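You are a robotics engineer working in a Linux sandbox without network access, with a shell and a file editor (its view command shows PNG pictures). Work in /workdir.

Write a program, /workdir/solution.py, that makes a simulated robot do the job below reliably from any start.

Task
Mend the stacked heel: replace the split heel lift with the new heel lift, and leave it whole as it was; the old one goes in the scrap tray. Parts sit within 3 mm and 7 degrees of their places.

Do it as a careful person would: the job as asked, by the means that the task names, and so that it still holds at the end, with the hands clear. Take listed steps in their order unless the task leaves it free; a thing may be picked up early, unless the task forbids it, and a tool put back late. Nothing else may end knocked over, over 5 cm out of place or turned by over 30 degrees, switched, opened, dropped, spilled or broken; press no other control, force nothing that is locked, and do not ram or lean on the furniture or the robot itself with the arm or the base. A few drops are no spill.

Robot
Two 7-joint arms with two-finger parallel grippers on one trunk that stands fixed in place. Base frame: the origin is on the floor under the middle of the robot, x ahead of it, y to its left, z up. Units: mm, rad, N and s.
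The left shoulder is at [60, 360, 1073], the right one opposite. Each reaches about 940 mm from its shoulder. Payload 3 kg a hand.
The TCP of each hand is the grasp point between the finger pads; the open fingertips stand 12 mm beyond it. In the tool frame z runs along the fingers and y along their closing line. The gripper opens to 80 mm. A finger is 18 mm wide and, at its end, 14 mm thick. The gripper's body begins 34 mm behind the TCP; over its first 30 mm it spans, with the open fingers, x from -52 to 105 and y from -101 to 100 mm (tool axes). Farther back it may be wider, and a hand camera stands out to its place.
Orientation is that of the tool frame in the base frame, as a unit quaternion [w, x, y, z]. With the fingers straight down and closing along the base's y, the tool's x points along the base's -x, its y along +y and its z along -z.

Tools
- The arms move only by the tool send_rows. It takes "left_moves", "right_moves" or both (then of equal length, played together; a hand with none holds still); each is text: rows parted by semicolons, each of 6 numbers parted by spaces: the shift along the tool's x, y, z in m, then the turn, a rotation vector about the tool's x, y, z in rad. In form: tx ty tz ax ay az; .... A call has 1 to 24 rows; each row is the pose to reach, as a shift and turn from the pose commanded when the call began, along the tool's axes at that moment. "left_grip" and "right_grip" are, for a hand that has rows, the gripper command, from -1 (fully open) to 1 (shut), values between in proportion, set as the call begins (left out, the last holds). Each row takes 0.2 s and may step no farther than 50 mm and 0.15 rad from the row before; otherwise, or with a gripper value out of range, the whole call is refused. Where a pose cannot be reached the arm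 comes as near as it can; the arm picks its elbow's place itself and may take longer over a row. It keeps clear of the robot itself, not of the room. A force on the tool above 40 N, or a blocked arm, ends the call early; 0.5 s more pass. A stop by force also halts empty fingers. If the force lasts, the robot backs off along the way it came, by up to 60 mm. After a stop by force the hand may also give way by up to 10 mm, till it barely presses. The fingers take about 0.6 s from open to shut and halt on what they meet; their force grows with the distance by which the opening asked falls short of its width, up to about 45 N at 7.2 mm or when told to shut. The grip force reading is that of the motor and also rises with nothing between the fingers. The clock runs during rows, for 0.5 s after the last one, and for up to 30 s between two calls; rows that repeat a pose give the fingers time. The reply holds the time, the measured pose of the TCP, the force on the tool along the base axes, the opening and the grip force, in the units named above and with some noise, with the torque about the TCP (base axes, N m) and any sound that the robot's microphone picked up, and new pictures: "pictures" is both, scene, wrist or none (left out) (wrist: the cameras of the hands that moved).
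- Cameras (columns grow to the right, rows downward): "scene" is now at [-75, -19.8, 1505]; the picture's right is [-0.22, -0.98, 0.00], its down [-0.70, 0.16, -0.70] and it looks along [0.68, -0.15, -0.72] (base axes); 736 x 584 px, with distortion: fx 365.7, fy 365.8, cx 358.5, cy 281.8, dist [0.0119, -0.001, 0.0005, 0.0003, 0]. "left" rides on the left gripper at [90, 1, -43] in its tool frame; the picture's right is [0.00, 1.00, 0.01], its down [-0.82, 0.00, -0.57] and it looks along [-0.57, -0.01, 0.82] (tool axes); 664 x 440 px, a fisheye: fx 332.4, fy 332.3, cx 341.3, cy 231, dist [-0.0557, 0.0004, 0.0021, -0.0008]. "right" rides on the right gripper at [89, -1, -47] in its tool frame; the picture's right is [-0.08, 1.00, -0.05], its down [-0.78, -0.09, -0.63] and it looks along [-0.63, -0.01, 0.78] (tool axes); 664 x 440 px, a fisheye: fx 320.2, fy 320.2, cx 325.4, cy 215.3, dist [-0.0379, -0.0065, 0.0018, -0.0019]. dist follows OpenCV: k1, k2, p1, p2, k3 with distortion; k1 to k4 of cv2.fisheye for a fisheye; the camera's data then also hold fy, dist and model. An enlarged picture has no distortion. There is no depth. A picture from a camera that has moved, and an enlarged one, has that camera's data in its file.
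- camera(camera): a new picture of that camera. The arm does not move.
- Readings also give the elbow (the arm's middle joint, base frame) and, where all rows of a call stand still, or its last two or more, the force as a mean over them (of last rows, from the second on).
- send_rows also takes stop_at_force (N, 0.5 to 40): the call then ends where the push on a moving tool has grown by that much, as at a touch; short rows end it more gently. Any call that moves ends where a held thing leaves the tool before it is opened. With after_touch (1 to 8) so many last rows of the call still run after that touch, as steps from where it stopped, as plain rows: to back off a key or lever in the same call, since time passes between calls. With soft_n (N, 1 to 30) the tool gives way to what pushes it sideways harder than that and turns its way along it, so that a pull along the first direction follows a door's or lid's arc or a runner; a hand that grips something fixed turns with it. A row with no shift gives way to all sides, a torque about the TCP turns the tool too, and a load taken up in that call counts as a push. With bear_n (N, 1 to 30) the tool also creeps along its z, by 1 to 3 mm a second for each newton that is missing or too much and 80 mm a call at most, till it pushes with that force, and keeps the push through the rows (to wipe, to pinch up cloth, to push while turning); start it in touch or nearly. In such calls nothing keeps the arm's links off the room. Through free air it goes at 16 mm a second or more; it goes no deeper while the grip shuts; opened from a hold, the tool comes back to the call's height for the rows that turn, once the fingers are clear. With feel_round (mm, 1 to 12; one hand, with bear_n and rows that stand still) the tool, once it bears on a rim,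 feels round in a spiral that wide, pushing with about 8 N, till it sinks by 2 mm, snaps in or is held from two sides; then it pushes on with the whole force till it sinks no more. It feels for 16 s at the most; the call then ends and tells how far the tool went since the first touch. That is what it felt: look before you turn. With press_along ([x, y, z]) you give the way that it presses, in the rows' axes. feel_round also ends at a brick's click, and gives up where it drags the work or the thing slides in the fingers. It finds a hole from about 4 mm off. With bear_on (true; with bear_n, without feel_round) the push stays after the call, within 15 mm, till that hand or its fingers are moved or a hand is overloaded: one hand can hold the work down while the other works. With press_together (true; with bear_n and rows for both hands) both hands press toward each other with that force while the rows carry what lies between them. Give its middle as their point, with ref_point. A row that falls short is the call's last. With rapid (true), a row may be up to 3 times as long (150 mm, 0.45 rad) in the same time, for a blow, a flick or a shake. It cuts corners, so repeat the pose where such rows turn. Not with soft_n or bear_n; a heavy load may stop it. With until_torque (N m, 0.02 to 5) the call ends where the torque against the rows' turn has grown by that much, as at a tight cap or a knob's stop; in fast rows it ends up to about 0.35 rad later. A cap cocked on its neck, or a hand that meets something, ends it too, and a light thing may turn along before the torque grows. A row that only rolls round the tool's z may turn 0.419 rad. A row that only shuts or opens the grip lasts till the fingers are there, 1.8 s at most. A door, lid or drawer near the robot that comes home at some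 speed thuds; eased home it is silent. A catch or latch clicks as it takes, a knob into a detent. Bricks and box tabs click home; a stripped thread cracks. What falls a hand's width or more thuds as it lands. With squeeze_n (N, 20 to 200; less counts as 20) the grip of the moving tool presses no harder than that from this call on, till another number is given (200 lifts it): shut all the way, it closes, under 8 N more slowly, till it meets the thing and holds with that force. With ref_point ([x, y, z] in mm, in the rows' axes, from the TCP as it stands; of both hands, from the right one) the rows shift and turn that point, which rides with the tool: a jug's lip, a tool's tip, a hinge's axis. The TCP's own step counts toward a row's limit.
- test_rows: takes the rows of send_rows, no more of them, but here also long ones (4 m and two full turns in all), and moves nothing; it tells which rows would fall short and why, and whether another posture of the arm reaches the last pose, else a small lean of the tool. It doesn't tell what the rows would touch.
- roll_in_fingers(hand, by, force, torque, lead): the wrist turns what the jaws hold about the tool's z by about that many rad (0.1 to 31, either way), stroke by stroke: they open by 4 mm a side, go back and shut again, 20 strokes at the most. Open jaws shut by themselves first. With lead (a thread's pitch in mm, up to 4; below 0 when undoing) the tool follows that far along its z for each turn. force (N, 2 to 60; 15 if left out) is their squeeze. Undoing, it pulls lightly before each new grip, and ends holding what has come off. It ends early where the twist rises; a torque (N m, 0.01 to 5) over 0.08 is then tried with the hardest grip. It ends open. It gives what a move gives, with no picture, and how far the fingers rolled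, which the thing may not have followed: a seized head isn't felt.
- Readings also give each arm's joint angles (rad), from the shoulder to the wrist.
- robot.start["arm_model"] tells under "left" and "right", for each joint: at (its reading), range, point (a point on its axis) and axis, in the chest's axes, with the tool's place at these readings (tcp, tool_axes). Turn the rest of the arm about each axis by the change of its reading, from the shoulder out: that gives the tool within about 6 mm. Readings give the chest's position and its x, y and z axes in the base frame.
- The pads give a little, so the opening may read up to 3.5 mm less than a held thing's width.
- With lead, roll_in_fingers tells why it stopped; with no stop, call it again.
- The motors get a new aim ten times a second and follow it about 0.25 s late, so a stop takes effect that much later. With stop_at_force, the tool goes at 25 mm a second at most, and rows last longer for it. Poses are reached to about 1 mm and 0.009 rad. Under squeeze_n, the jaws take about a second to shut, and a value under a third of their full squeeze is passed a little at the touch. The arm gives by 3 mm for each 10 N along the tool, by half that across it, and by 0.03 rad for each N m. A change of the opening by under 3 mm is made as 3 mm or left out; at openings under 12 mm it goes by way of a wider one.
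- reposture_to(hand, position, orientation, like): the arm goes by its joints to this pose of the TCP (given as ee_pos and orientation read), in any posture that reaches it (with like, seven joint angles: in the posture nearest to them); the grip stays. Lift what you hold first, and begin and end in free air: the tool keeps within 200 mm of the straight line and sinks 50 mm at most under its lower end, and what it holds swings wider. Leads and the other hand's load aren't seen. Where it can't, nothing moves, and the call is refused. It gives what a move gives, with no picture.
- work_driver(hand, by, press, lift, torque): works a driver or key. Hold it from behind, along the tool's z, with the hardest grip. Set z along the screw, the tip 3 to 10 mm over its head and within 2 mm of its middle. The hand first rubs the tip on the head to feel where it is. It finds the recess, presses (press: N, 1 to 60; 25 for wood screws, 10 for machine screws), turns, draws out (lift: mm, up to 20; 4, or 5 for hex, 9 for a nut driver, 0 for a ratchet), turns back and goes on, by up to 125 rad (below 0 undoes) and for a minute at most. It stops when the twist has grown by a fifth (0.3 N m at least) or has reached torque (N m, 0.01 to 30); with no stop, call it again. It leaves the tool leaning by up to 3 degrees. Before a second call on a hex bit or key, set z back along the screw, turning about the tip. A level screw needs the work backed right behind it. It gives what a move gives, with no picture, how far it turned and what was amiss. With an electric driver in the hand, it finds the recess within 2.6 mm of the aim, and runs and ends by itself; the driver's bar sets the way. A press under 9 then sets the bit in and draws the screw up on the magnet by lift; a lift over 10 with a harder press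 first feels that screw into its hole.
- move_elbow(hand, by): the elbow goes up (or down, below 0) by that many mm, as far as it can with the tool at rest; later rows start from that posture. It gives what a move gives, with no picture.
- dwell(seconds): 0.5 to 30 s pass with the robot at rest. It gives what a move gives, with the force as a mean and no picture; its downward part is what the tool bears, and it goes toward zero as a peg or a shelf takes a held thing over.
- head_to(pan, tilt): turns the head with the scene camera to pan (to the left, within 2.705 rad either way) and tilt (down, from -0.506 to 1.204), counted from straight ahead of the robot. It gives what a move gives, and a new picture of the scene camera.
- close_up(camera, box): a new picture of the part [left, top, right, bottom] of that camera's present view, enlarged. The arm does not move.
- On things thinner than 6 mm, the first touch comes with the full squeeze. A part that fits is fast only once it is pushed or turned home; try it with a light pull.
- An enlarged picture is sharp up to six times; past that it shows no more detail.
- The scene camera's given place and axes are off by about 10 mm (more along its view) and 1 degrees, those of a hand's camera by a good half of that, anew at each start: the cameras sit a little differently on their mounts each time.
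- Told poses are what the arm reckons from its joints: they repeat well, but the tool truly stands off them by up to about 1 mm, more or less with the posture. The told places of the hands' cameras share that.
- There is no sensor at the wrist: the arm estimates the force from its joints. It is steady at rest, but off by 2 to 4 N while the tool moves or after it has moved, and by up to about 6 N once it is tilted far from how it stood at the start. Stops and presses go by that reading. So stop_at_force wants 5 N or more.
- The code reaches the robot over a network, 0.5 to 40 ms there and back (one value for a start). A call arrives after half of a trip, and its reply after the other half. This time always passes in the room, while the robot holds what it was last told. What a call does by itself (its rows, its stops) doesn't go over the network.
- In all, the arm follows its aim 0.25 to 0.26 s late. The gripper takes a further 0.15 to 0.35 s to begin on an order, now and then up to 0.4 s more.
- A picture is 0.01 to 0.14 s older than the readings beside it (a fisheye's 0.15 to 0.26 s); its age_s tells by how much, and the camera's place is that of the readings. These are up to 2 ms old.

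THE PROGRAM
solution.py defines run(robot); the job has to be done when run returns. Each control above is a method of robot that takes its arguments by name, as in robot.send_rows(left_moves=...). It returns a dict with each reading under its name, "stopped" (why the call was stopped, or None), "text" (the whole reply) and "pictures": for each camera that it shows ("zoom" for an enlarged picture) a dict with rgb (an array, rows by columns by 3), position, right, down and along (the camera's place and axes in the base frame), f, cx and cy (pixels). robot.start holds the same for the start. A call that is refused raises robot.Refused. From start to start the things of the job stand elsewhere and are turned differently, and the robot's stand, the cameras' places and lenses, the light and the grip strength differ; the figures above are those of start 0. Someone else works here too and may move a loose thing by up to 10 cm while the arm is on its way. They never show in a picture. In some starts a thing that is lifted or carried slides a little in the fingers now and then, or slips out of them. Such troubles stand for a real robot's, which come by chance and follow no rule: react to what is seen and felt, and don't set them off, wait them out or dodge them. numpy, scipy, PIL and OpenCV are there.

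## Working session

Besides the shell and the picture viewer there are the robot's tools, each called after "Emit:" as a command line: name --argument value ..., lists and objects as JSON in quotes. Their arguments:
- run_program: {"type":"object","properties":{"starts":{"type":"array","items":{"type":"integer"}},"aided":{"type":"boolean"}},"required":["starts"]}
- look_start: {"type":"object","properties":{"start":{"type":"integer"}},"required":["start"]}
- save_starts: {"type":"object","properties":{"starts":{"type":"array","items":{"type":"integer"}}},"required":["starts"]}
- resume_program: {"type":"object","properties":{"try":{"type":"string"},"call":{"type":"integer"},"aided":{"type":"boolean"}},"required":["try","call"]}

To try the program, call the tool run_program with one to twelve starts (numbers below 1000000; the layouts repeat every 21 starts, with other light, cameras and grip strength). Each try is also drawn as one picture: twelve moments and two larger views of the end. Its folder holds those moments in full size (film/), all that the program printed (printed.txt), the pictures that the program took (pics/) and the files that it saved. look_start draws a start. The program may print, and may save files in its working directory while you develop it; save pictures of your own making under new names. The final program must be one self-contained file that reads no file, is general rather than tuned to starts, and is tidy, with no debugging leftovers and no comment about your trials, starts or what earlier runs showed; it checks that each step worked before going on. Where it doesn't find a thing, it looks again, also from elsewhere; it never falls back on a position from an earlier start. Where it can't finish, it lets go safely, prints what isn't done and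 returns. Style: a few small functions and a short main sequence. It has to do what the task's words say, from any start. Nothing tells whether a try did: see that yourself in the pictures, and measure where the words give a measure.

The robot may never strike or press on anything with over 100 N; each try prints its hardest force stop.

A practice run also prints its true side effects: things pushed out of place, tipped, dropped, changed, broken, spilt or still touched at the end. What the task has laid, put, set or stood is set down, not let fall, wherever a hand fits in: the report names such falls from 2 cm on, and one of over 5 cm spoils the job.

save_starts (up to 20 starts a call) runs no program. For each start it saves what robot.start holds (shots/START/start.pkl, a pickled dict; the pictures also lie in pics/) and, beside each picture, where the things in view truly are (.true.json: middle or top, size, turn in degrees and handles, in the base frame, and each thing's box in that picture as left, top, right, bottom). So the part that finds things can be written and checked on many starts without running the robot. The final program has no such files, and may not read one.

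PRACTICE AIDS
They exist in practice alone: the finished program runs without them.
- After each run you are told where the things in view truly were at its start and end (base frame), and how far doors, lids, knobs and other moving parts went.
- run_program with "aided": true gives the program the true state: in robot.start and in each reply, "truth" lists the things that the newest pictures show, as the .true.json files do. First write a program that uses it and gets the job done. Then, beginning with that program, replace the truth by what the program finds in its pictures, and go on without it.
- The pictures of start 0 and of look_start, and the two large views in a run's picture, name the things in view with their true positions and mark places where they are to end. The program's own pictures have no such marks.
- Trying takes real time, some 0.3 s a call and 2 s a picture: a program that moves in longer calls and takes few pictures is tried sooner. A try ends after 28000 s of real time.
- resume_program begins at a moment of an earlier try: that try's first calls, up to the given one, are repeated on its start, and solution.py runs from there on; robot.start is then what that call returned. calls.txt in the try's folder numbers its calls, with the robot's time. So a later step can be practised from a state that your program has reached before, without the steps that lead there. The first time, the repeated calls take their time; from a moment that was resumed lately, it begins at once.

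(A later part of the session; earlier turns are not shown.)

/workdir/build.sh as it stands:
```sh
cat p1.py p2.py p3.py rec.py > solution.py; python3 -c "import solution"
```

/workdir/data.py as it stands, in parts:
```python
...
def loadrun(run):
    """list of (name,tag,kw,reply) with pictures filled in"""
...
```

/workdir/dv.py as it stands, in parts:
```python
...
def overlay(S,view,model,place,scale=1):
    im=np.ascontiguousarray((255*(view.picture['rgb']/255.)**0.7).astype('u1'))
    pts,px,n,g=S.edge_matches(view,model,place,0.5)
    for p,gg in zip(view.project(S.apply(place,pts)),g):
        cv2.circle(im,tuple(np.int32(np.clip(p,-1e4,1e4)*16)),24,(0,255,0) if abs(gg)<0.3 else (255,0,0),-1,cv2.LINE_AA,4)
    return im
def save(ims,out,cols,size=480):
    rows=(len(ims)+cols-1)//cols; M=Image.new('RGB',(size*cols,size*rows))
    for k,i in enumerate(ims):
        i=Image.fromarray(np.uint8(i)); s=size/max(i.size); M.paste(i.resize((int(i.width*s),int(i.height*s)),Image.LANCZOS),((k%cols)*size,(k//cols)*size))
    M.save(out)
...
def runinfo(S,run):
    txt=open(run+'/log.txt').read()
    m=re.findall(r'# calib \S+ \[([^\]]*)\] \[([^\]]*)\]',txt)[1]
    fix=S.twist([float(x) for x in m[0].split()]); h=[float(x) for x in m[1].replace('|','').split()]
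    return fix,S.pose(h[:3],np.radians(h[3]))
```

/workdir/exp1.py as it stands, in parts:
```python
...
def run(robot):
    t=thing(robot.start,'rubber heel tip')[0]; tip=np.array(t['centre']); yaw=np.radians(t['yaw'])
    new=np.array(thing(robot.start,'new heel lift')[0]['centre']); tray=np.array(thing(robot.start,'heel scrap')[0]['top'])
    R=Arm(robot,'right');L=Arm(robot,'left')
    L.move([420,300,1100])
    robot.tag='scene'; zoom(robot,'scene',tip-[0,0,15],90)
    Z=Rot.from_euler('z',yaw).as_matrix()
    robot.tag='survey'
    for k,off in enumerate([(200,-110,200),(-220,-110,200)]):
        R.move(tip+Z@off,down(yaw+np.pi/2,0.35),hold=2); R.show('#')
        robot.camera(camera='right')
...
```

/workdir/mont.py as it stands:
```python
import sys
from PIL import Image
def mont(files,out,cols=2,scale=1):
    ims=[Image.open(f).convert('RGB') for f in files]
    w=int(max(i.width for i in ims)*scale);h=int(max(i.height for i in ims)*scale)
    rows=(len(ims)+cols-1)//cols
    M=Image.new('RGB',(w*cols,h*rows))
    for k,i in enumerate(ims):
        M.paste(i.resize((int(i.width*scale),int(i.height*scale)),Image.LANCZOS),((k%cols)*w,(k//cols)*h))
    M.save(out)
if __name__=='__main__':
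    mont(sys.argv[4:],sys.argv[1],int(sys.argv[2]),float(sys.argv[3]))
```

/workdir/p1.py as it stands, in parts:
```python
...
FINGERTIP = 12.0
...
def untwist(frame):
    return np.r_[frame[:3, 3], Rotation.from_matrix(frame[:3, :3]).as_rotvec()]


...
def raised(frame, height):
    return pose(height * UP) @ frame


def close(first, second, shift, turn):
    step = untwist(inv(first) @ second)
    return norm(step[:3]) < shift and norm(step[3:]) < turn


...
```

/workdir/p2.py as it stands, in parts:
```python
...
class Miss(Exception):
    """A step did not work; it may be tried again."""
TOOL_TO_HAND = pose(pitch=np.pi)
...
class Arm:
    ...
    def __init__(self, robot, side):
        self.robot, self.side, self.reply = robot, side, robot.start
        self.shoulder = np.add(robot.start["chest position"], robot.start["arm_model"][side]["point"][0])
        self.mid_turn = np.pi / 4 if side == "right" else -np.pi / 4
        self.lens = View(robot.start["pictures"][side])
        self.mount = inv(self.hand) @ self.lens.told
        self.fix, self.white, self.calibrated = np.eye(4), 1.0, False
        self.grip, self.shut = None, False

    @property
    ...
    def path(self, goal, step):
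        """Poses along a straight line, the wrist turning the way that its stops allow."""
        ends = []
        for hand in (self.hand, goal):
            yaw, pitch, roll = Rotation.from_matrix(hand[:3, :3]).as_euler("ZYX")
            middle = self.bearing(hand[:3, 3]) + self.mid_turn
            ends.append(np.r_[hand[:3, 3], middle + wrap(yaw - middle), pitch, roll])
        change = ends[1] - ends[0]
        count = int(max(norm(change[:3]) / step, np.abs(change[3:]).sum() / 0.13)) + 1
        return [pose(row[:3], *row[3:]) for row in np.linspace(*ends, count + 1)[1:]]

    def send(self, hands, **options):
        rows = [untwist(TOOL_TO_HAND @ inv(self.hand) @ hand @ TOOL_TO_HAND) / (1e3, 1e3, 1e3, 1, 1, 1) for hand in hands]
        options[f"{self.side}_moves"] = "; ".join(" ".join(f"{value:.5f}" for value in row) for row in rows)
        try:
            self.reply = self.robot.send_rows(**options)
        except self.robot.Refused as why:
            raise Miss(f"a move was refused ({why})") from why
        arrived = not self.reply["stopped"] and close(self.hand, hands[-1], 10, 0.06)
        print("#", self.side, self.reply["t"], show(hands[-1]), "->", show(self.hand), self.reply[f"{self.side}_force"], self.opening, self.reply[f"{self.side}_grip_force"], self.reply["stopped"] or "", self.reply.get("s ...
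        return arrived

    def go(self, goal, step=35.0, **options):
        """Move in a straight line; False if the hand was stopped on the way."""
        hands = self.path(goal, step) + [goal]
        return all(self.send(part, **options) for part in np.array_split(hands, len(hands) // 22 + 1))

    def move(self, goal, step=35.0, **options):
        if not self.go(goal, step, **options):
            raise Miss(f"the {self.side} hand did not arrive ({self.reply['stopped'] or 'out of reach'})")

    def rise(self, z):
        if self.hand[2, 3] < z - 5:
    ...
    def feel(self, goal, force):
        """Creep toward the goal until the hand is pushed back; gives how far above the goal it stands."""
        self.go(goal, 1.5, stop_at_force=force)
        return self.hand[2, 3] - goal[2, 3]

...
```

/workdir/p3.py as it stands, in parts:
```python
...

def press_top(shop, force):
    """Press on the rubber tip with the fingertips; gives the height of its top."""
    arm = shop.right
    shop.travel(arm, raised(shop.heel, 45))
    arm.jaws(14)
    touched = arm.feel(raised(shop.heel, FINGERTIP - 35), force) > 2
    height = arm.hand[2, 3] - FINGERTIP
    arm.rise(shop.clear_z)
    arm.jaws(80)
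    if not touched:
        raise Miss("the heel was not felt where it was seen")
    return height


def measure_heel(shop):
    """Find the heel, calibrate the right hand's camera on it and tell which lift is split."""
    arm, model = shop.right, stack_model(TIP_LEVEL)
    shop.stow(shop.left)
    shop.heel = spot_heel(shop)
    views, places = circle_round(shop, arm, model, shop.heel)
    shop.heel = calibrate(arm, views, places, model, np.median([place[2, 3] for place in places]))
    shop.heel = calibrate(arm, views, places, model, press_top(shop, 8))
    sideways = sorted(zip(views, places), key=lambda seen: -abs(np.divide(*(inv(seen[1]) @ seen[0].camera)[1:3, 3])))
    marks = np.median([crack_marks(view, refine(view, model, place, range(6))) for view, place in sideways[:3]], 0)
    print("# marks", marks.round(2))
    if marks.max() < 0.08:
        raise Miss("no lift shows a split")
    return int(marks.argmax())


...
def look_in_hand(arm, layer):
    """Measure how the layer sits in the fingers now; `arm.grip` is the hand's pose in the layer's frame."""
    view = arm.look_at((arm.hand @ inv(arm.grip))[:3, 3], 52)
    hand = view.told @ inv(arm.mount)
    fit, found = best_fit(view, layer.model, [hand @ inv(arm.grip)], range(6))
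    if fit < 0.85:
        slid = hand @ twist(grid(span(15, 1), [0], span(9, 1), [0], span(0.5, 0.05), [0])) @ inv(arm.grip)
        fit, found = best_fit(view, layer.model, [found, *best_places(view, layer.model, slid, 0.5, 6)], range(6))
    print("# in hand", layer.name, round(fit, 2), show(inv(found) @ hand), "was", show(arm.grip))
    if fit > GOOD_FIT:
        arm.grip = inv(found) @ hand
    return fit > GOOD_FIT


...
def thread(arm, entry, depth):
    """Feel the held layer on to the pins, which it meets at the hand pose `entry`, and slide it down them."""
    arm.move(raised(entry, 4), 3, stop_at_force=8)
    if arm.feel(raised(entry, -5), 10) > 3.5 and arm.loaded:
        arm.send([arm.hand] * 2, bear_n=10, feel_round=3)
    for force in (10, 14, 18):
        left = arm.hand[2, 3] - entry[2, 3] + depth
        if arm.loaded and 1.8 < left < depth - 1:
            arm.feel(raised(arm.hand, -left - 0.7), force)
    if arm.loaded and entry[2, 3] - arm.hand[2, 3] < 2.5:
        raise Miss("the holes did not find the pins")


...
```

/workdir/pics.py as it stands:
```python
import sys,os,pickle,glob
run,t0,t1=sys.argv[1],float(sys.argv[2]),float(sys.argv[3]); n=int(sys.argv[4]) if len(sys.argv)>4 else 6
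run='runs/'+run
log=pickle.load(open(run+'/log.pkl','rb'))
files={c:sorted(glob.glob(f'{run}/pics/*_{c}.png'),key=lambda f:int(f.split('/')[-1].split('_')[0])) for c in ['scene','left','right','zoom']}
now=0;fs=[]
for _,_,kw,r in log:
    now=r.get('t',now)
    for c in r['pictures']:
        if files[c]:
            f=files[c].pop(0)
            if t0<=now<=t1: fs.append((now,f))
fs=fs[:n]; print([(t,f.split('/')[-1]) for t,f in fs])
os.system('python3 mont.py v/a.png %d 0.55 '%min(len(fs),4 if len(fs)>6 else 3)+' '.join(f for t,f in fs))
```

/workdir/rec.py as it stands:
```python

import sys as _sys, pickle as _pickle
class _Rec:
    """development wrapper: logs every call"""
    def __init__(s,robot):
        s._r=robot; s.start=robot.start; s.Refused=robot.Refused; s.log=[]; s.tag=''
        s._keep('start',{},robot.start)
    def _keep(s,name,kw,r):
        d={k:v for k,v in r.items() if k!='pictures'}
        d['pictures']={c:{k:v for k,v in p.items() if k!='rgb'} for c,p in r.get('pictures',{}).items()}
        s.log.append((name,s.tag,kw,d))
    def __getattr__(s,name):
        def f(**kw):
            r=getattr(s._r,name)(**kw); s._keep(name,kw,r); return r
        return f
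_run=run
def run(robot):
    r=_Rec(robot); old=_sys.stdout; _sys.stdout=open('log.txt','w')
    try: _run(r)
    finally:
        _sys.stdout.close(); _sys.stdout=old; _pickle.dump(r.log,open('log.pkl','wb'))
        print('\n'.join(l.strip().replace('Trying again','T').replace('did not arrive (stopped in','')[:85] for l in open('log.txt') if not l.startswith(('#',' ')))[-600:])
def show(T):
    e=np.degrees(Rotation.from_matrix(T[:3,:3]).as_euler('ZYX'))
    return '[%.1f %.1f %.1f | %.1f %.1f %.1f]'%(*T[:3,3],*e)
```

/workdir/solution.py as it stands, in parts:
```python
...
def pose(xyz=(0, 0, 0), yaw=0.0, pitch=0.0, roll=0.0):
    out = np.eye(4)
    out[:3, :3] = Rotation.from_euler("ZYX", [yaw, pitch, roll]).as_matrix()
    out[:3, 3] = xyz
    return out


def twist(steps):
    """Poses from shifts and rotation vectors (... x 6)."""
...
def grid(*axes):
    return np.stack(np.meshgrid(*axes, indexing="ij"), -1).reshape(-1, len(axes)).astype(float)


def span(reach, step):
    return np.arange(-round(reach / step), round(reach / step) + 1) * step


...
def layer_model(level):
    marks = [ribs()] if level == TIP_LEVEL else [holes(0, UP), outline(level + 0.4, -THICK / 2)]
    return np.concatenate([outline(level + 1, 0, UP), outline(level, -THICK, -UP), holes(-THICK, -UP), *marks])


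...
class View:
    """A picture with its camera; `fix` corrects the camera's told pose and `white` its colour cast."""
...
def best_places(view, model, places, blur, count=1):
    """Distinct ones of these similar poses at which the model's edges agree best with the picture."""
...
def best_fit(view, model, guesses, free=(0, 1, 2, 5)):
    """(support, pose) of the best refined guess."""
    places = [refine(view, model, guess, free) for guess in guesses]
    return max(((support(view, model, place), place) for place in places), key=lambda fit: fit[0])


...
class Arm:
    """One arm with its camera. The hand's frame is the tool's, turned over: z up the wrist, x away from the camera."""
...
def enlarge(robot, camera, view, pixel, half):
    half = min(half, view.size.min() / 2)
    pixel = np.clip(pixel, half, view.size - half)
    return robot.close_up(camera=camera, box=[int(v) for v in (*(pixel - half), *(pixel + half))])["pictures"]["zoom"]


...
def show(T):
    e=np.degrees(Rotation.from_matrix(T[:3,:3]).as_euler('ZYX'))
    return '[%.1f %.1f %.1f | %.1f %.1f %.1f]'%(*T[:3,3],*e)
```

View /workdir/runs/015_start3/film.png

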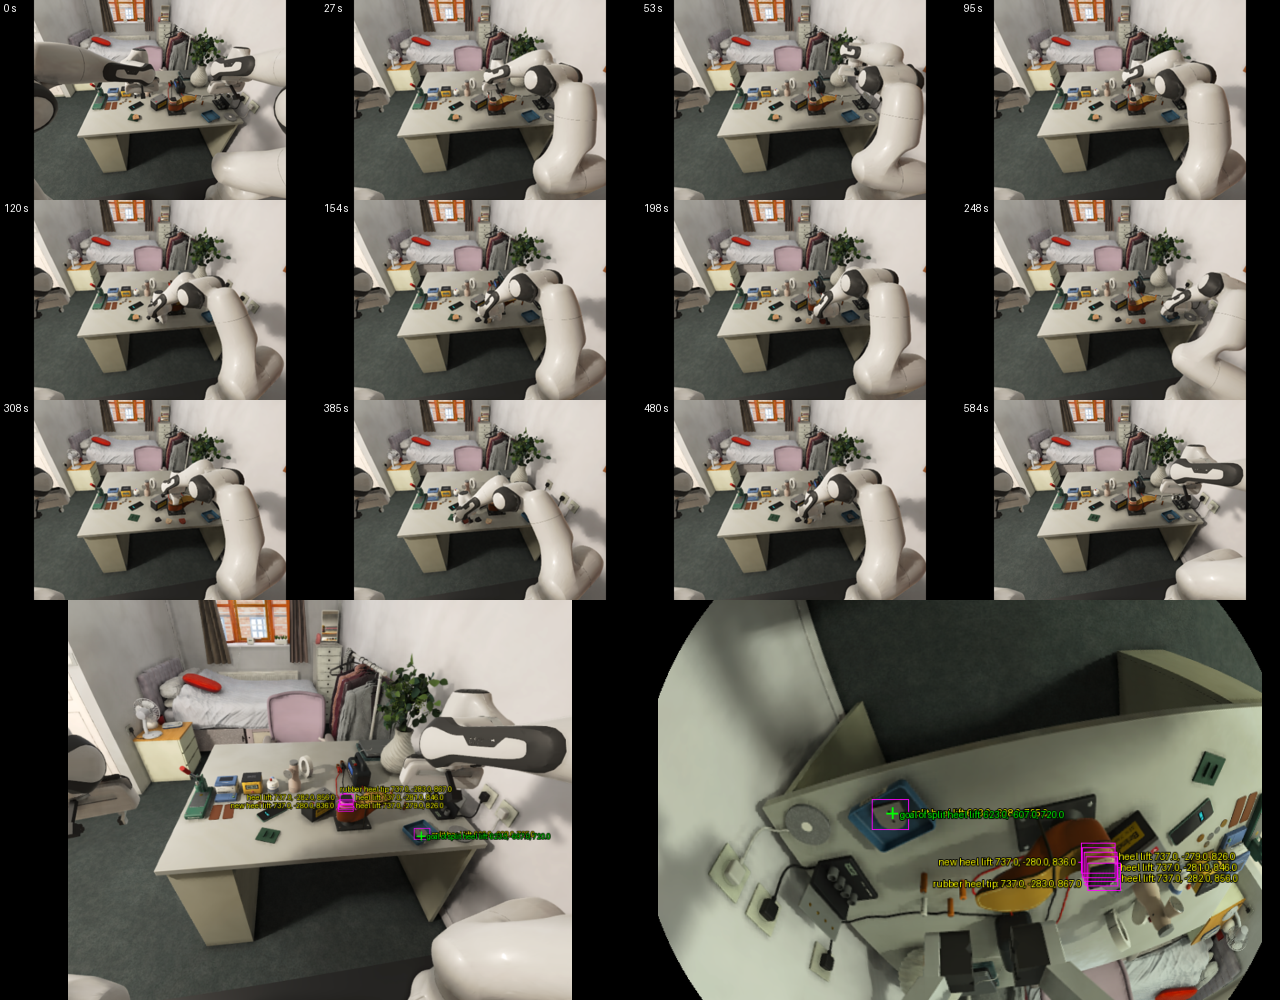

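```bash
cd /workdir && python3 - <<'E'
import pickle,glob,re,collections
c=collections.Counter()
for f in sorted(glob.glob('runs/*/log.pkl')):
    for name,tag,kw,d in pickle.load(open(f,'rb')):
        s=d.get('stopped')
        if s: c[re.sub(r'-?\d+(\.\d+)?','#',s)]+=1
        t=d.get('text','')
        for l in t.split('\n'):
            if not re.match(r'(t|left_|right_|chest|head)',l): c['TEXT '+re.sub(r'-?\d+(\.\d+)?','#',l)[:200]]+=1
for k,v in c.most_common(40): print(v,k)
L=pickle.load(open('runs/015_start3/log.pkl','rb'))
for name,tag,kw,d in L:
    if d.get('stopped'): print(d['t'],d['stopped'][-70:],d['right_force'])
E
sed -n 312,321p runs/015_start3/log.txt | cut -c1-300
```

```text
3027 TEXT right joints allow a turn about the tool's z of: [#, #]
976 TEXT # times; it has an f, cx and cy of its own
64 TEXT stops so far: #, the hardest at # N
58 stopped in row # (right hand): the force on the tool changed by as much as was asked; the commanded pose now lies on the row's line, as far along as the tool got
58 TEXT stopped in row # (right hand): the force on the tool changed by as much as was asked; the commanded pose now lies on the row's line, as far along as the tool got
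52 TEXT left joints allow a turn about the tool's z of: [#, #]
22 TEXT heard: pop
16 TEXT heard: snap
6 TEXT every row is in reach
6 stopped in row # (right hand): the held thing left the tool; the commanded pose is now the measured one
6 TEXT stopped in row # (right hand): the held thing left the tool; the commanded pose is now the measured one
5 TEXT right hand would fall short: row #, #, # (row #: the arm is stretched; short by # mm and # rad; another posture of the arm reaches the last pose)
2 stopped in row # (right hand): the force on the tool passed its limit at # N (the readings are from after the stop); the commanded pose is now the measured one
2 TEXT stopped in row # (right hand): the force on the tool passed its limit at # N (the readings are from after the stop); the commanded pose is now the measured one
2 TEXT right hand out of reach, approached as far as the arm can: row # (row #: the arm is stretched; short by # mm and # rad)
2 TEXT heard: thud
1 TEXT right hand would fall short: row #, # (row #: joint # at its end (# is at the shoulder); short by # mm and # rad; another posture of the arm reaches the last pose)
45.8 ommanded pose now lies on the row's line, as far along as the tool got [0.8, -2.4, 0.7]
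339.5 e held thing left the tool; the commanded pose is now the measured one [-0.1, -2.1, -0.3]
385.2 ommanded pose now lies on the row's line, as far along as the tool got [-1.0, -2.5, 0.2]
536.6 ommanded pose now lies on the row's line, as far along as the tool got [0.8, -2.3, -0.3]
# right 527.0 [654.3 -139.6 931.8 | -65.4 0.1 0.4] -> [654.4 -139.8 931.9 | -65.4 0.1 0.4] [0.7, -0.8, -0.1] 44.0 39.0  
# right 528.8 [737.3 -282.3 931.8 | -92.7 1.7 0.2] -> [737.6 -282.6 931.4 | -92.5 1.6 0.5] [-1.6, -0.5, 0.6] 44.0 39.2  
# right 530.9 [737.3 -282.3 896.7 | -92.7 1.7 0.2] -> [737.2 -282.3 897.3 | -93.0 1.5 -0.1] [-0.1, -1.5, 0.5] 44.0 38.9  
# in hand rubber tip 0.77 [0.6 0.7 5.0 | 0.6 1.6 0.7] was [0.7 0.6 4.9 | -0.9 1.7 0.2]
# right 533.0 [737.4 -282.2 888.8 | -91.2 1.6 0.7] -> [737.2 -281.5 888.2 | -91.2 2.0 0.7] [-0.1, -1.3, 0.2] 46.0 39.4  
# right 534.9 [737.4 -282.2 879.8 | -91.2 1.6 0.7] -> [737.0 -282.2 882.4 | -91.1 1.4 0.7] [-0.9, -2.4, 3.6] 46.0 39.0  
# right 536.6 [737.0 -282.2 876.1 | -91.1 1.4 0.7] -> [737.1 -282.3 882.1 | -91.2 1.5 0.7] [0.8, -2.3, -0.3] 46.0 39.0 stopped in row 6 (right hand): the force on the tool changed by as much as was asked; the commanded pose now lies on the row's line, as far along as the tool got 
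# right 538.1 [737.1 -282.3 876.1 | -91.2 1.5 0.7] -> [737.3 -282.3 882.1 | -91.1 1.5 0.8] [-3.2, -2.8, 10.2] 46.0 39.2  
# right 539.6 [737.3 -282.3 876.1 | -91.1 1.5 0.8] -> [737.5 -282.3 882.1 | -91.3 1.6 1.0] [-8.0, -3.3, 20.9] 46.0 39.2  
# right 541.0 [737.5 -282.3 883.6 | -91.3 1.6 1.0] -> [737.6 -282.4 871.3 | -91.3 1.6 1.0] [0.0, -0.7, -0.9] 62.0 0.0  
```

```bash
cd /workdir && python3 pics.py 015_start3 366 397 && ls runs/015_start3/pics | wc -l
```

```text
[(367.8, '217_zoom.png'), (376.6, '221_right.png'), (376.6, '222_zoom.png'), (395.6, '229_right.png'), (395.6, '230_zoom.png')]
162
```

View /workdir/v/a.png

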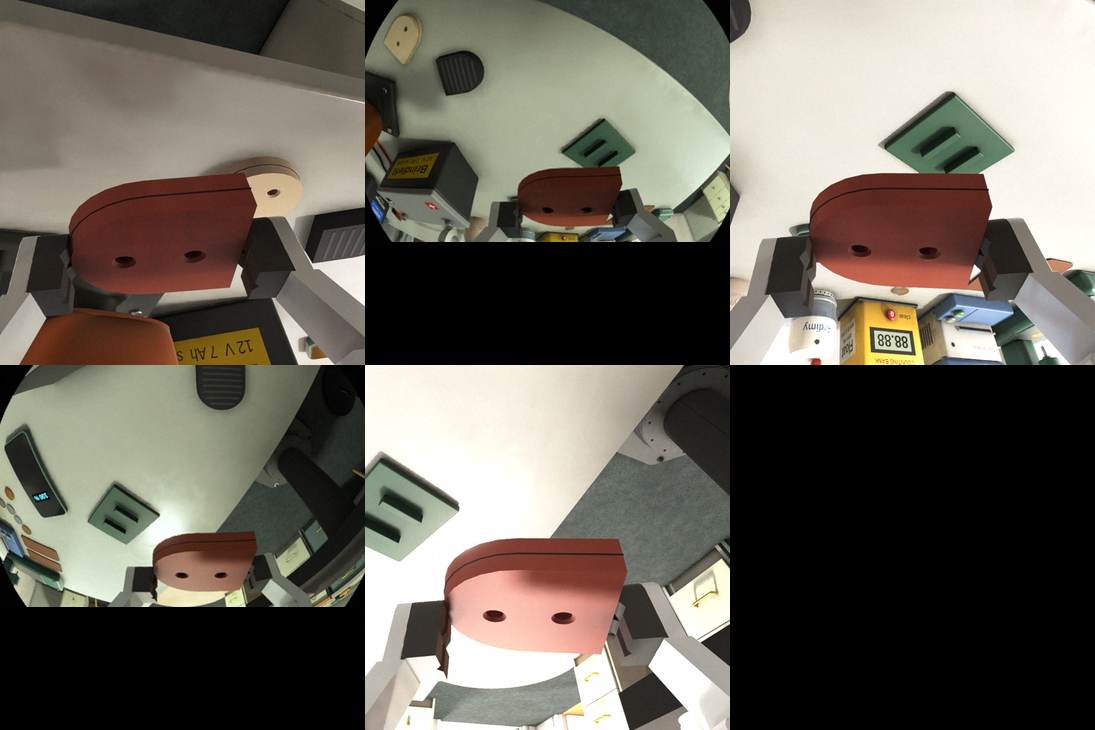

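```bash
cd /workdir && cat data.py dv.py && cat > t10.py <<'E'
import sys,time; from solution import *; import data, dv
L=data.loadrun('runs/015_start3') if False else None
E
sed -n 1,40p pics.py; grep -n "calib" runs/015_start3/log.txt
```

```text
import json,glob,pickle,numpy as np
from PIL import Image
from lib0 import rot_of
def loadpic(png):
    d=json.load(open(png[:-4]+'.json'))
    d={k:(np.array(v) if isinstance(v,list) else v) for k,v in d.items()}
    d['rgb']=np.array(Image.open(png).convert('RGB')); d['file']=png; return d
def loadrun(run):
    """list of (name,tag,kw,reply) with pictures filled in"""
    log=pickle.load(open(run+'/log.pkl','rb'))
    files={c:sorted(glob.glob(f'{run}/pics/*_{c}.png'),key=lambda f:int(f.split('/')[-1].split('_')[0])) for c in ['scene','left','right','zoom']}
    now=0
    for n,t,kw,r in log:
        now=r.setdefault('t',now)
        for c in r['pictures']:
            if not files[c]: continue
            f=files[c].pop(0); r['pictures'][c]['rgb']=np.array(Image.open(f).convert('RGB')); r['pictures'][c]['file']=f
    return log
from data import *
import cv2,time
def overlay(S,view,model,place,scale=1):
    im=np.ascontiguousarray((255*(view.picture['rgb']/255.)**0.7).astype('u1'))
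    pts,px,n,g=S.edge_matches(view,model,place,0.5)
    for p,gg in zip(view.project(S.apply(place,pts)),g):
        cv2.circle(im,tuple(np.int32(np.clip(p,-1e4,1e4)*16)),24,(0,255,0) if abs(gg)<0.3 else (255,0,0),-1,cv2.LINE_AA,4)
    return im
def save(ims,out,cols,size=480):
    rows=(len(ims)+cols-1)//cols; M=Image.new('RGB',(size*cols,size*rows))
    for k,i in enumerate(ims):
        i=Image.fromarray(np.uint8(i)); s=size/max(i.size); M.paste(i.resize((int(i.width*s),int(i.height*s)),Image.LANCZOS),((k%cols)*size,(k//cols)*size))
    M.save(out)
def truepose(S,t):
    L=t['size'][0]
    return S.pose(t['centre'],np.radians(t['yaw']))@S.pose((L/2-26,0,5))
def find(r,name): return [t for t in r['truth'] if t['name']==name][0]
def fmt(S,T):
    u=S.untwist(T); return '[%.2f %.2f %.2f | %.2f %.2f %.2f]'%(*u[:3],*np.degrees(u[3:]))
import re
def runinfo(S,run):
    txt=open(run+'/log.txt').read()
    m=re.findall(r'# calib \S+ \[([^\]]*)\] \[([^\]]*)\]',txt)[1]
    fix=S.twist([float(x) for x in m[0].split()]); h=[float(x) for x in m[1].replace('|','').split()]
    return fix,S.pose(h[:3],np.radians(h[3]))
import sys,os,pickle,glob
run,t0,t1=sys.argv[1],float(sys.argv[2]),float(sys.argv[3]); n=int(sys.argv[4]) if len(sys.argv)>4 else 6
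run='runs/'+run
log=pickle.load(open(run+'/log.pkl','rb'))
files={c:sorted(glob.glob(f'{run}/pics/*_{c}.png'),key=lambda f:int(f.split('/')[-1].split('_')[0])) for c in ['scene','left','right','zoom']}
now=0;fs=[]
for _,_,kw,r in log:
    now=r.get('t',now)
    for c in r['pictures']:
        if files[c]:
            f=files[c].pop(0)
            if t0<=now<=t1: fs.append((now,f))
fs=fs[:n]; print([(t,f.split('/')[-1]) for t,f in fs])
os.system('python3 mont.py v/a.png %d 0.55 '%min(len(fs),4 if len(fs)>6 else 3)+' '.join(f for t,f in fs))
17:# calib None [-2.3349 -2.5355 -3.0041 -0.0064  0.0092 -0.0063] [737.0 -282.4 873.3 | -91.8 0.0 0.0] 1.61
25:# calib None [-2.4061 -3.4413 -1.7556 -0.0064  0.0092 -0.0064] [737.0 -282.4 871.8 | -91.8 0.0 0.0] 1.62
```

```bash
cd /workdir && cat > t10.py <<'E'
import solution as S; from solution import *; from dv import *
run='runs/015_start3'; L=loadrun(run); fix,heel=runinfo(S,run)
class R: start=L[0][3]
R.start['pictures']['right'].setdefault('rgb',np.zeros((440,664,3),'u1'))
arm=Arm(R,'right'); model=layer_model(2)
ims=[]
for n,t,kw,r in L:
    if n=='close_up' and 366<r['t']<397:
        view=View(r['pictures']['zoom'],fix); hand=view.told@inv(arm.mount)
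        grip=pose((0,-0.1,3),np.radians(-89.9))
        t0=time.time()
        slid = hand @ twist(grid(span(15, 1), span(2,1), span(9, 1), [0], span(0.5, 0.05), [0])) @ inv(grip)
        g=best_places(view, model, slid, 0.5, 10)
        for p in g:
            f,q=best_fit(view,model,[p],range(6)); print(show(inv(p)@hand),round(f,2),show(inv(q)@hand))
        f,q=best_fit(view,model,g,range(6)); print(time.time()-t0, [ (x['centre'],x.get('yaw')) for x in r['truth'] if x['name']=='heel lift' and x['centre'][2]>740], show(q))
        ims.append(overlay(S,view,model,q))
save(ims,'v/a.png',3)
E
python3 t10.py
```

```text
[-0.0 1.9 4.0 | -89.9 0.0 0.0] 0.82 [0.0 -0.1 3.0 | -89.9 0.4 0.1]
[-0.0 -0.1 3.0 | -89.9 0.0 0.0] 0.82 [0.0 -0.1 3.0 | -89.9 0.4 0.1]
[-0.0 2.8 4.1 | -89.9 2.9 -0.0] 0.82 [0.0 -0.1 3.0 | -89.9 0.4 0.1]
[0.0 -2.1 2.0 | -89.9 0.0 0.0] 0.82 [0.0 -0.1 3.0 | -89.9 0.4 0.1]
[-0.0 0.9 3.0 | -89.9 2.9 -0.0] 0.82 [0.0 -0.1 3.0 | -89.9 0.4 0.1]
[-0.0 3.9 5.0 | -89.9 0.0 0.0] 0.82 [0.0 -0.1 3.0 | -89.9 0.4 0.1]
[-0.0 4.8 5.2 | -89.9 2.9 -0.0] 0.82 [0.0 -0.1 3.0 | -89.9 0.4 0.1]
[0.0 -4.1 1.0 | -89.9 0.0 0.0] 0.82 [0.0 -0.1 3.0 | -89.9 0.4 0.1]
[0.0 -1.0 2.0 | -89.9 2.9 -0.0] 0.82 [0.0 -0.1 3.0 | -89.9 0.4 0.1]
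[0.0 -4.6 0.0 | -89.9 11.5 0.0] 0.49 [0.7 -6.9 -2.3 | -92.6 10.7 -2.3]
2.8000147342681885 [([737.0, -279.0, 826.0], -92.0), ([592.0, -301.0, 771.0], 106.0)] [591.2 -300.1 777.9 | 105.8 0.2 -0.4]
[-1.0 12.6 -5.9 | -89.9 -20.1 0.0] 0.43 [9.9 11.8 -5.9 | -116.4 -18.0 0.3]
[-1.0 9.5 -5.8 | -89.9 -20.1 0.0] 0.41 [4.6 6.8 -6.2 | -117.7 -18.4 -0.7]
[-2.0 6.3 -5.7 | -89.9 -20.1 0.0] 0.23 [-6.0 -7.6 -4.8 | -82.7 -22.5 -1.4]
[1.0 11.7 -5.6 | -89.9 -20.1 0.0] 0.35 [6.3 11.9 -5.0 | -68.9 -22.4 0.3]
[-2.0 4.1 -6.0 | -89.9 -20.1 0.0] 0.4 [-6.9 -1.0 -7.0 | -97.4 -17.8 -2.2]
[0.0 -3.2 5.8 | -89.9 2.9 0.0] 0.33 [-0.5 -3.6 5.3 | -87.4 4.5 0.0]
[-0.0 6.3 -5.7 | -89.9 -20.1 0.0] 0.3 [2.4 4.8 -5.0 | -99.5 -23.2 -0.2]
[0.0 -3.3 4.7 | -89.9 5.7 0.0] 0.29 [-0.3 -5.4 3.6 | -86.4 5.9 2.7]
[1.0 9.5 -5.8 | -89.9 -20.1 0.0] 0.25 [-2.4 4.2 -5.9 | -72.1 -19.2 -0.2]
[0.0 -0.7 7.0 | -89.9 8.6 -0.0] 0.31 [-0.6 -5.3 3.2 | -85.3 7.0 4.2]
2.624382495880127 [([737.0, -279.0, 826.0], -92.0), ([653.0, -34.0, 847.0], 115.0)] [668.1 -28.9 860.4 | 140.3 -7.8 16.5]
[0.0 -0.1 6.0 | -89.9 0.0 0.0] 0.85 [1.6 0.2 5.9 | -90.4 0.3 -6.5]
[0.0 -3.2 5.8 | -89.9 2.9 0.0] 0.35 [-0.7 -3.6 5.4 | -86.9 5.5 0.4]
[1.0 -2.1 5.0 | -89.9 0.0 0.0] 0.85 [1.6 0.2 5.9 | -90.4 0.3 -6.5]
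[-0.0 1.9 7.0 | -89.9 0.0 0.0] 0.85 [1.6 0.2 5.9 | -90.4 0.3 -6.5]
[-0.0 0.7 6.0 | -89.9 2.9 0.0] 0.85 [1.6 0.2 5.9 | -90.4 0.3 -6.5]
[-1.0 -1.3 6.9 | -89.9 2.9 0.0] 0.36 [-1.4 -3.1 6.1 | -90.9 -0.3 0.7]
[-0.0 7.5 10.4 | -89.9 2.9 0.0] 0.85 [1.6 0.2 5.9 | -90.4 0.3 -6.5]
[-1.0 4.9 8.0 | -89.9 0.0 0.0] 0.85 [1.6 0.2 5.9 | -90.4 0.3 -6.5]
[-0.0 2.7 7.1 | -89.9 2.9 0.0] 0.85 [1.6 0.2 5.9 | -90.4 0.3 -6.5]
[-0.0 5.6 9.3 | -89.9 2.9 0.0] 0.85 [1.6 0.2 5.9 | -90.4 0.3 -6.5]
2.7045738697052 [([737.0, -279.0, 826.0], -92.0), ([653.0, -46.0, 847.0], -155.0)] [652.5 -47.0 854.0 | -154.2 -6.5 0.1]
```

View /workdir/v/a.png

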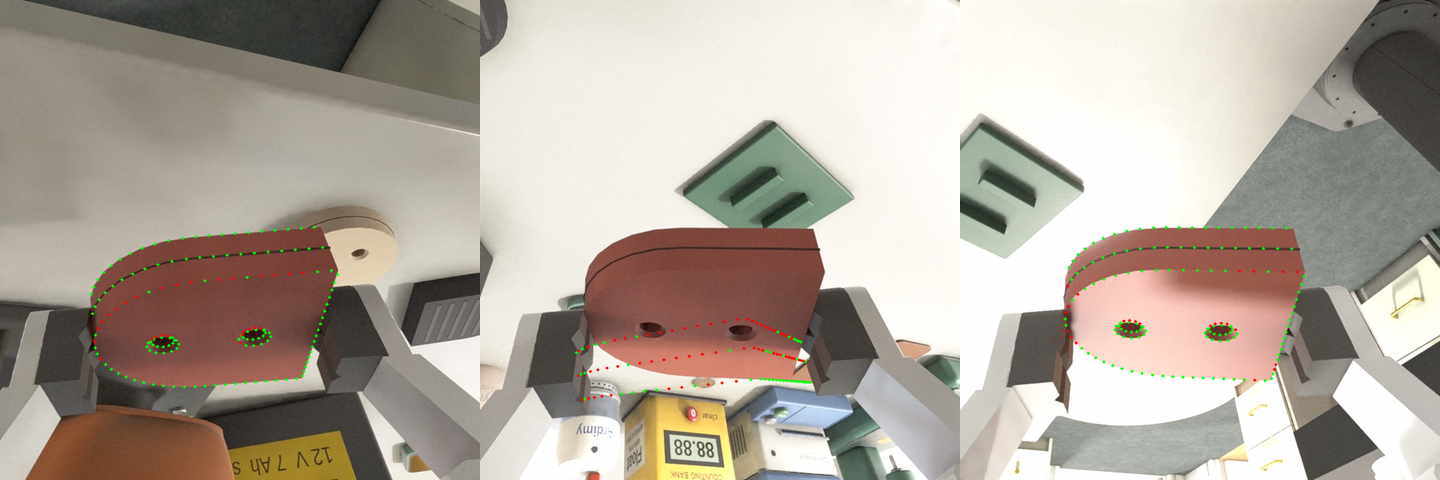

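```bash
cd /workdir && python3 - <<'E'
s=open('p2.py').read()
s=s.replace('''        self.grip, self.shut = None, False
''','''        self.aim, self.grip, self.shut = self.hand, None, False
''')
s=s.replace("for hand in (self.hand, goal):","for hand in (self.aim, goal):")
a=s.index("    def send("); b=s.index("    def move(")
s=s[:a]+'''    def send(self, hands, **options):
        """Play these poses; False if stopped. Rows count from the aim: where the hand is, unless it is held back."""
        rows = [untwist(TOOL_TO_HAND @ inv(self.aim) @ hand @ TOOL_TO_HAND) / (1e3, 1e3, 1e3, 1, 1, 1) for hand in hands]
        options[f"{self.side}_moves"] = "; ".join(" ".join(f"{value:.5f}" for value in row) for row in rows)
        try:
            self.reply = self.robot.send_rows(**options)
        except self.robot.Refused as why:
            raise Miss(f"a move was refused ({why})") from why
        reset = self.reply["stopped"] or "bear_n" in options or close(self.hand, hands[-1], 2, 0.03)
        self.aim = self.hand if reset else hands[-1]
        print("#", self.side, self.reply["t"], show(hands[-1]), "->", show(self.hand), self.reply[f"{self.side}_force"], self.opening, self.reply[f"{self.side}_grip_force"], (self.reply["stopped"] or "")[:75], [l for l in self.reply["text"].split("\\n") if "heard" in l or "reach" in l or "felt" in l or "touch" in l])
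        return not self.reply["stopped"]

    def go(self, goal, step=35.0, **options):
        """Move in a straight line; False if the hand did not get there."""
        hands = self.path(goal, step) + [goal]
        parts = np.array_split(hands, len(hands) // 23 + 1)
        return all(self.send(part, **options) for part in parts) and close(self.hand, goal, 8, 0.06)

'''+s[b:]
open('p2.py','w').write(s)
s=open('p3.py').read()
s=s.replace("twist(grid(span(15, 1), [0], span(9, 1), [0], span(0.5, 0.05), [0]))","twist(grid(span(12, 1.5), [0], span(9, 1.5), span(0.2, 0.067), span(0.5, 0.0625), [0]))")
s=s.replace("best_places(view, layer.model, slid, 0.5, 6)","best_places(view, layer.model, slid, 0.6, 8)")
s=s.replace('''    touched = arm.feel(raised(shop.heel, FINGERTIP - 35), force) > 2
''','''    touched = arm.feel(raised(shop.heel, FINGERTIP - 35), 8) > 2
    if touched and force:
        arm.feel(raised(arm.hand, -28), force)
''')
s=s.replace("def press_top(shop, force):\n    \"\"\"Press on the rubber tip with the fingertips; gives the height of its top.","def press_top(shop, force=0):\n    \"\"\"Touch the rubber tip with the fingertips and press on it; gives the height of its top.")
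s=s.replace("press_top(shop, 8)","press_top(shop)")
s=s.replace("arm.send([arm.hand] * 2, bear_n","arm.send([arm.aim] * 2, bear_n")
s=s.replace("arm.feel(raised(arm.hand, -left - 0.7), force)","arm.feel(raised(entry, 4 - depth - 0.7 * force), force)")
open('p3.py','w').write(s)
E
sed -i 's/grid(span(15, 1), span(2,1), span(9, 1), \[0\], span(0.5, 0.05), \[0\])/grid(span(12, 1.5), [0], span(9, 1.5), span(0.2, 0.067), span(0.5, 0.0625), [0])/; s/slid, 0.5, 10/slid, 0.6, 8/' t10.py; sh build.sh; python3 t10.py | sed -n 10,18p
```

```text
[0.3 2.9 7.5 | -89.9 -0.0 -3.8] 0.79 [1.6 0.2 5.9 | -90.4 0.1 -6.7]
[-0.7 10.0 -4.1 | -88.4 -21.4 -8.1] 0.34 [18.0 -5.4 -11.4 | -120.2 -13.1 -16.3]
[-0.8 6.6 -4.4 | -88.4 -21.4 -8.1] 0.37 [21.5 -8.5 -11.2 | -129.9 -14.0 -16.3]
[0.8 5.5 9.3 | -90.1 3.6 -7.7] 0.79 [1.6 0.2 5.9 | -90.4 0.1 -6.7]
[0.2 -0.1 6.0 | -89.9 -0.0 -3.8] 0.8 [1.6 0.2 5.9 | -90.4 0.1 -6.7]
[0.3 4.1 7.8 | -90.0 3.6 -3.8] 0.79 [1.6 0.2 5.9 | -90.4 0.1 -6.7]
[-1.0 8.6 -3.6 | -87.6 -21.3 -12.1] 0.31 [-9.5 -9.1 0.7 | -52.3 -28.5 -15.4]
[0.4 5.9 9.0 | -89.9 -0.0 -3.8] 0.79 [1.6 0.2 5.9 | -90.4 0.1 -6.7]
1.4854531288146973 [([737.0, -279.0, 826.0], -92.0), ([653.0, -34.0, 847.0], 115.0)] [652.5 -33.2 853.5 | 115.4 -6.7 0.1]
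```

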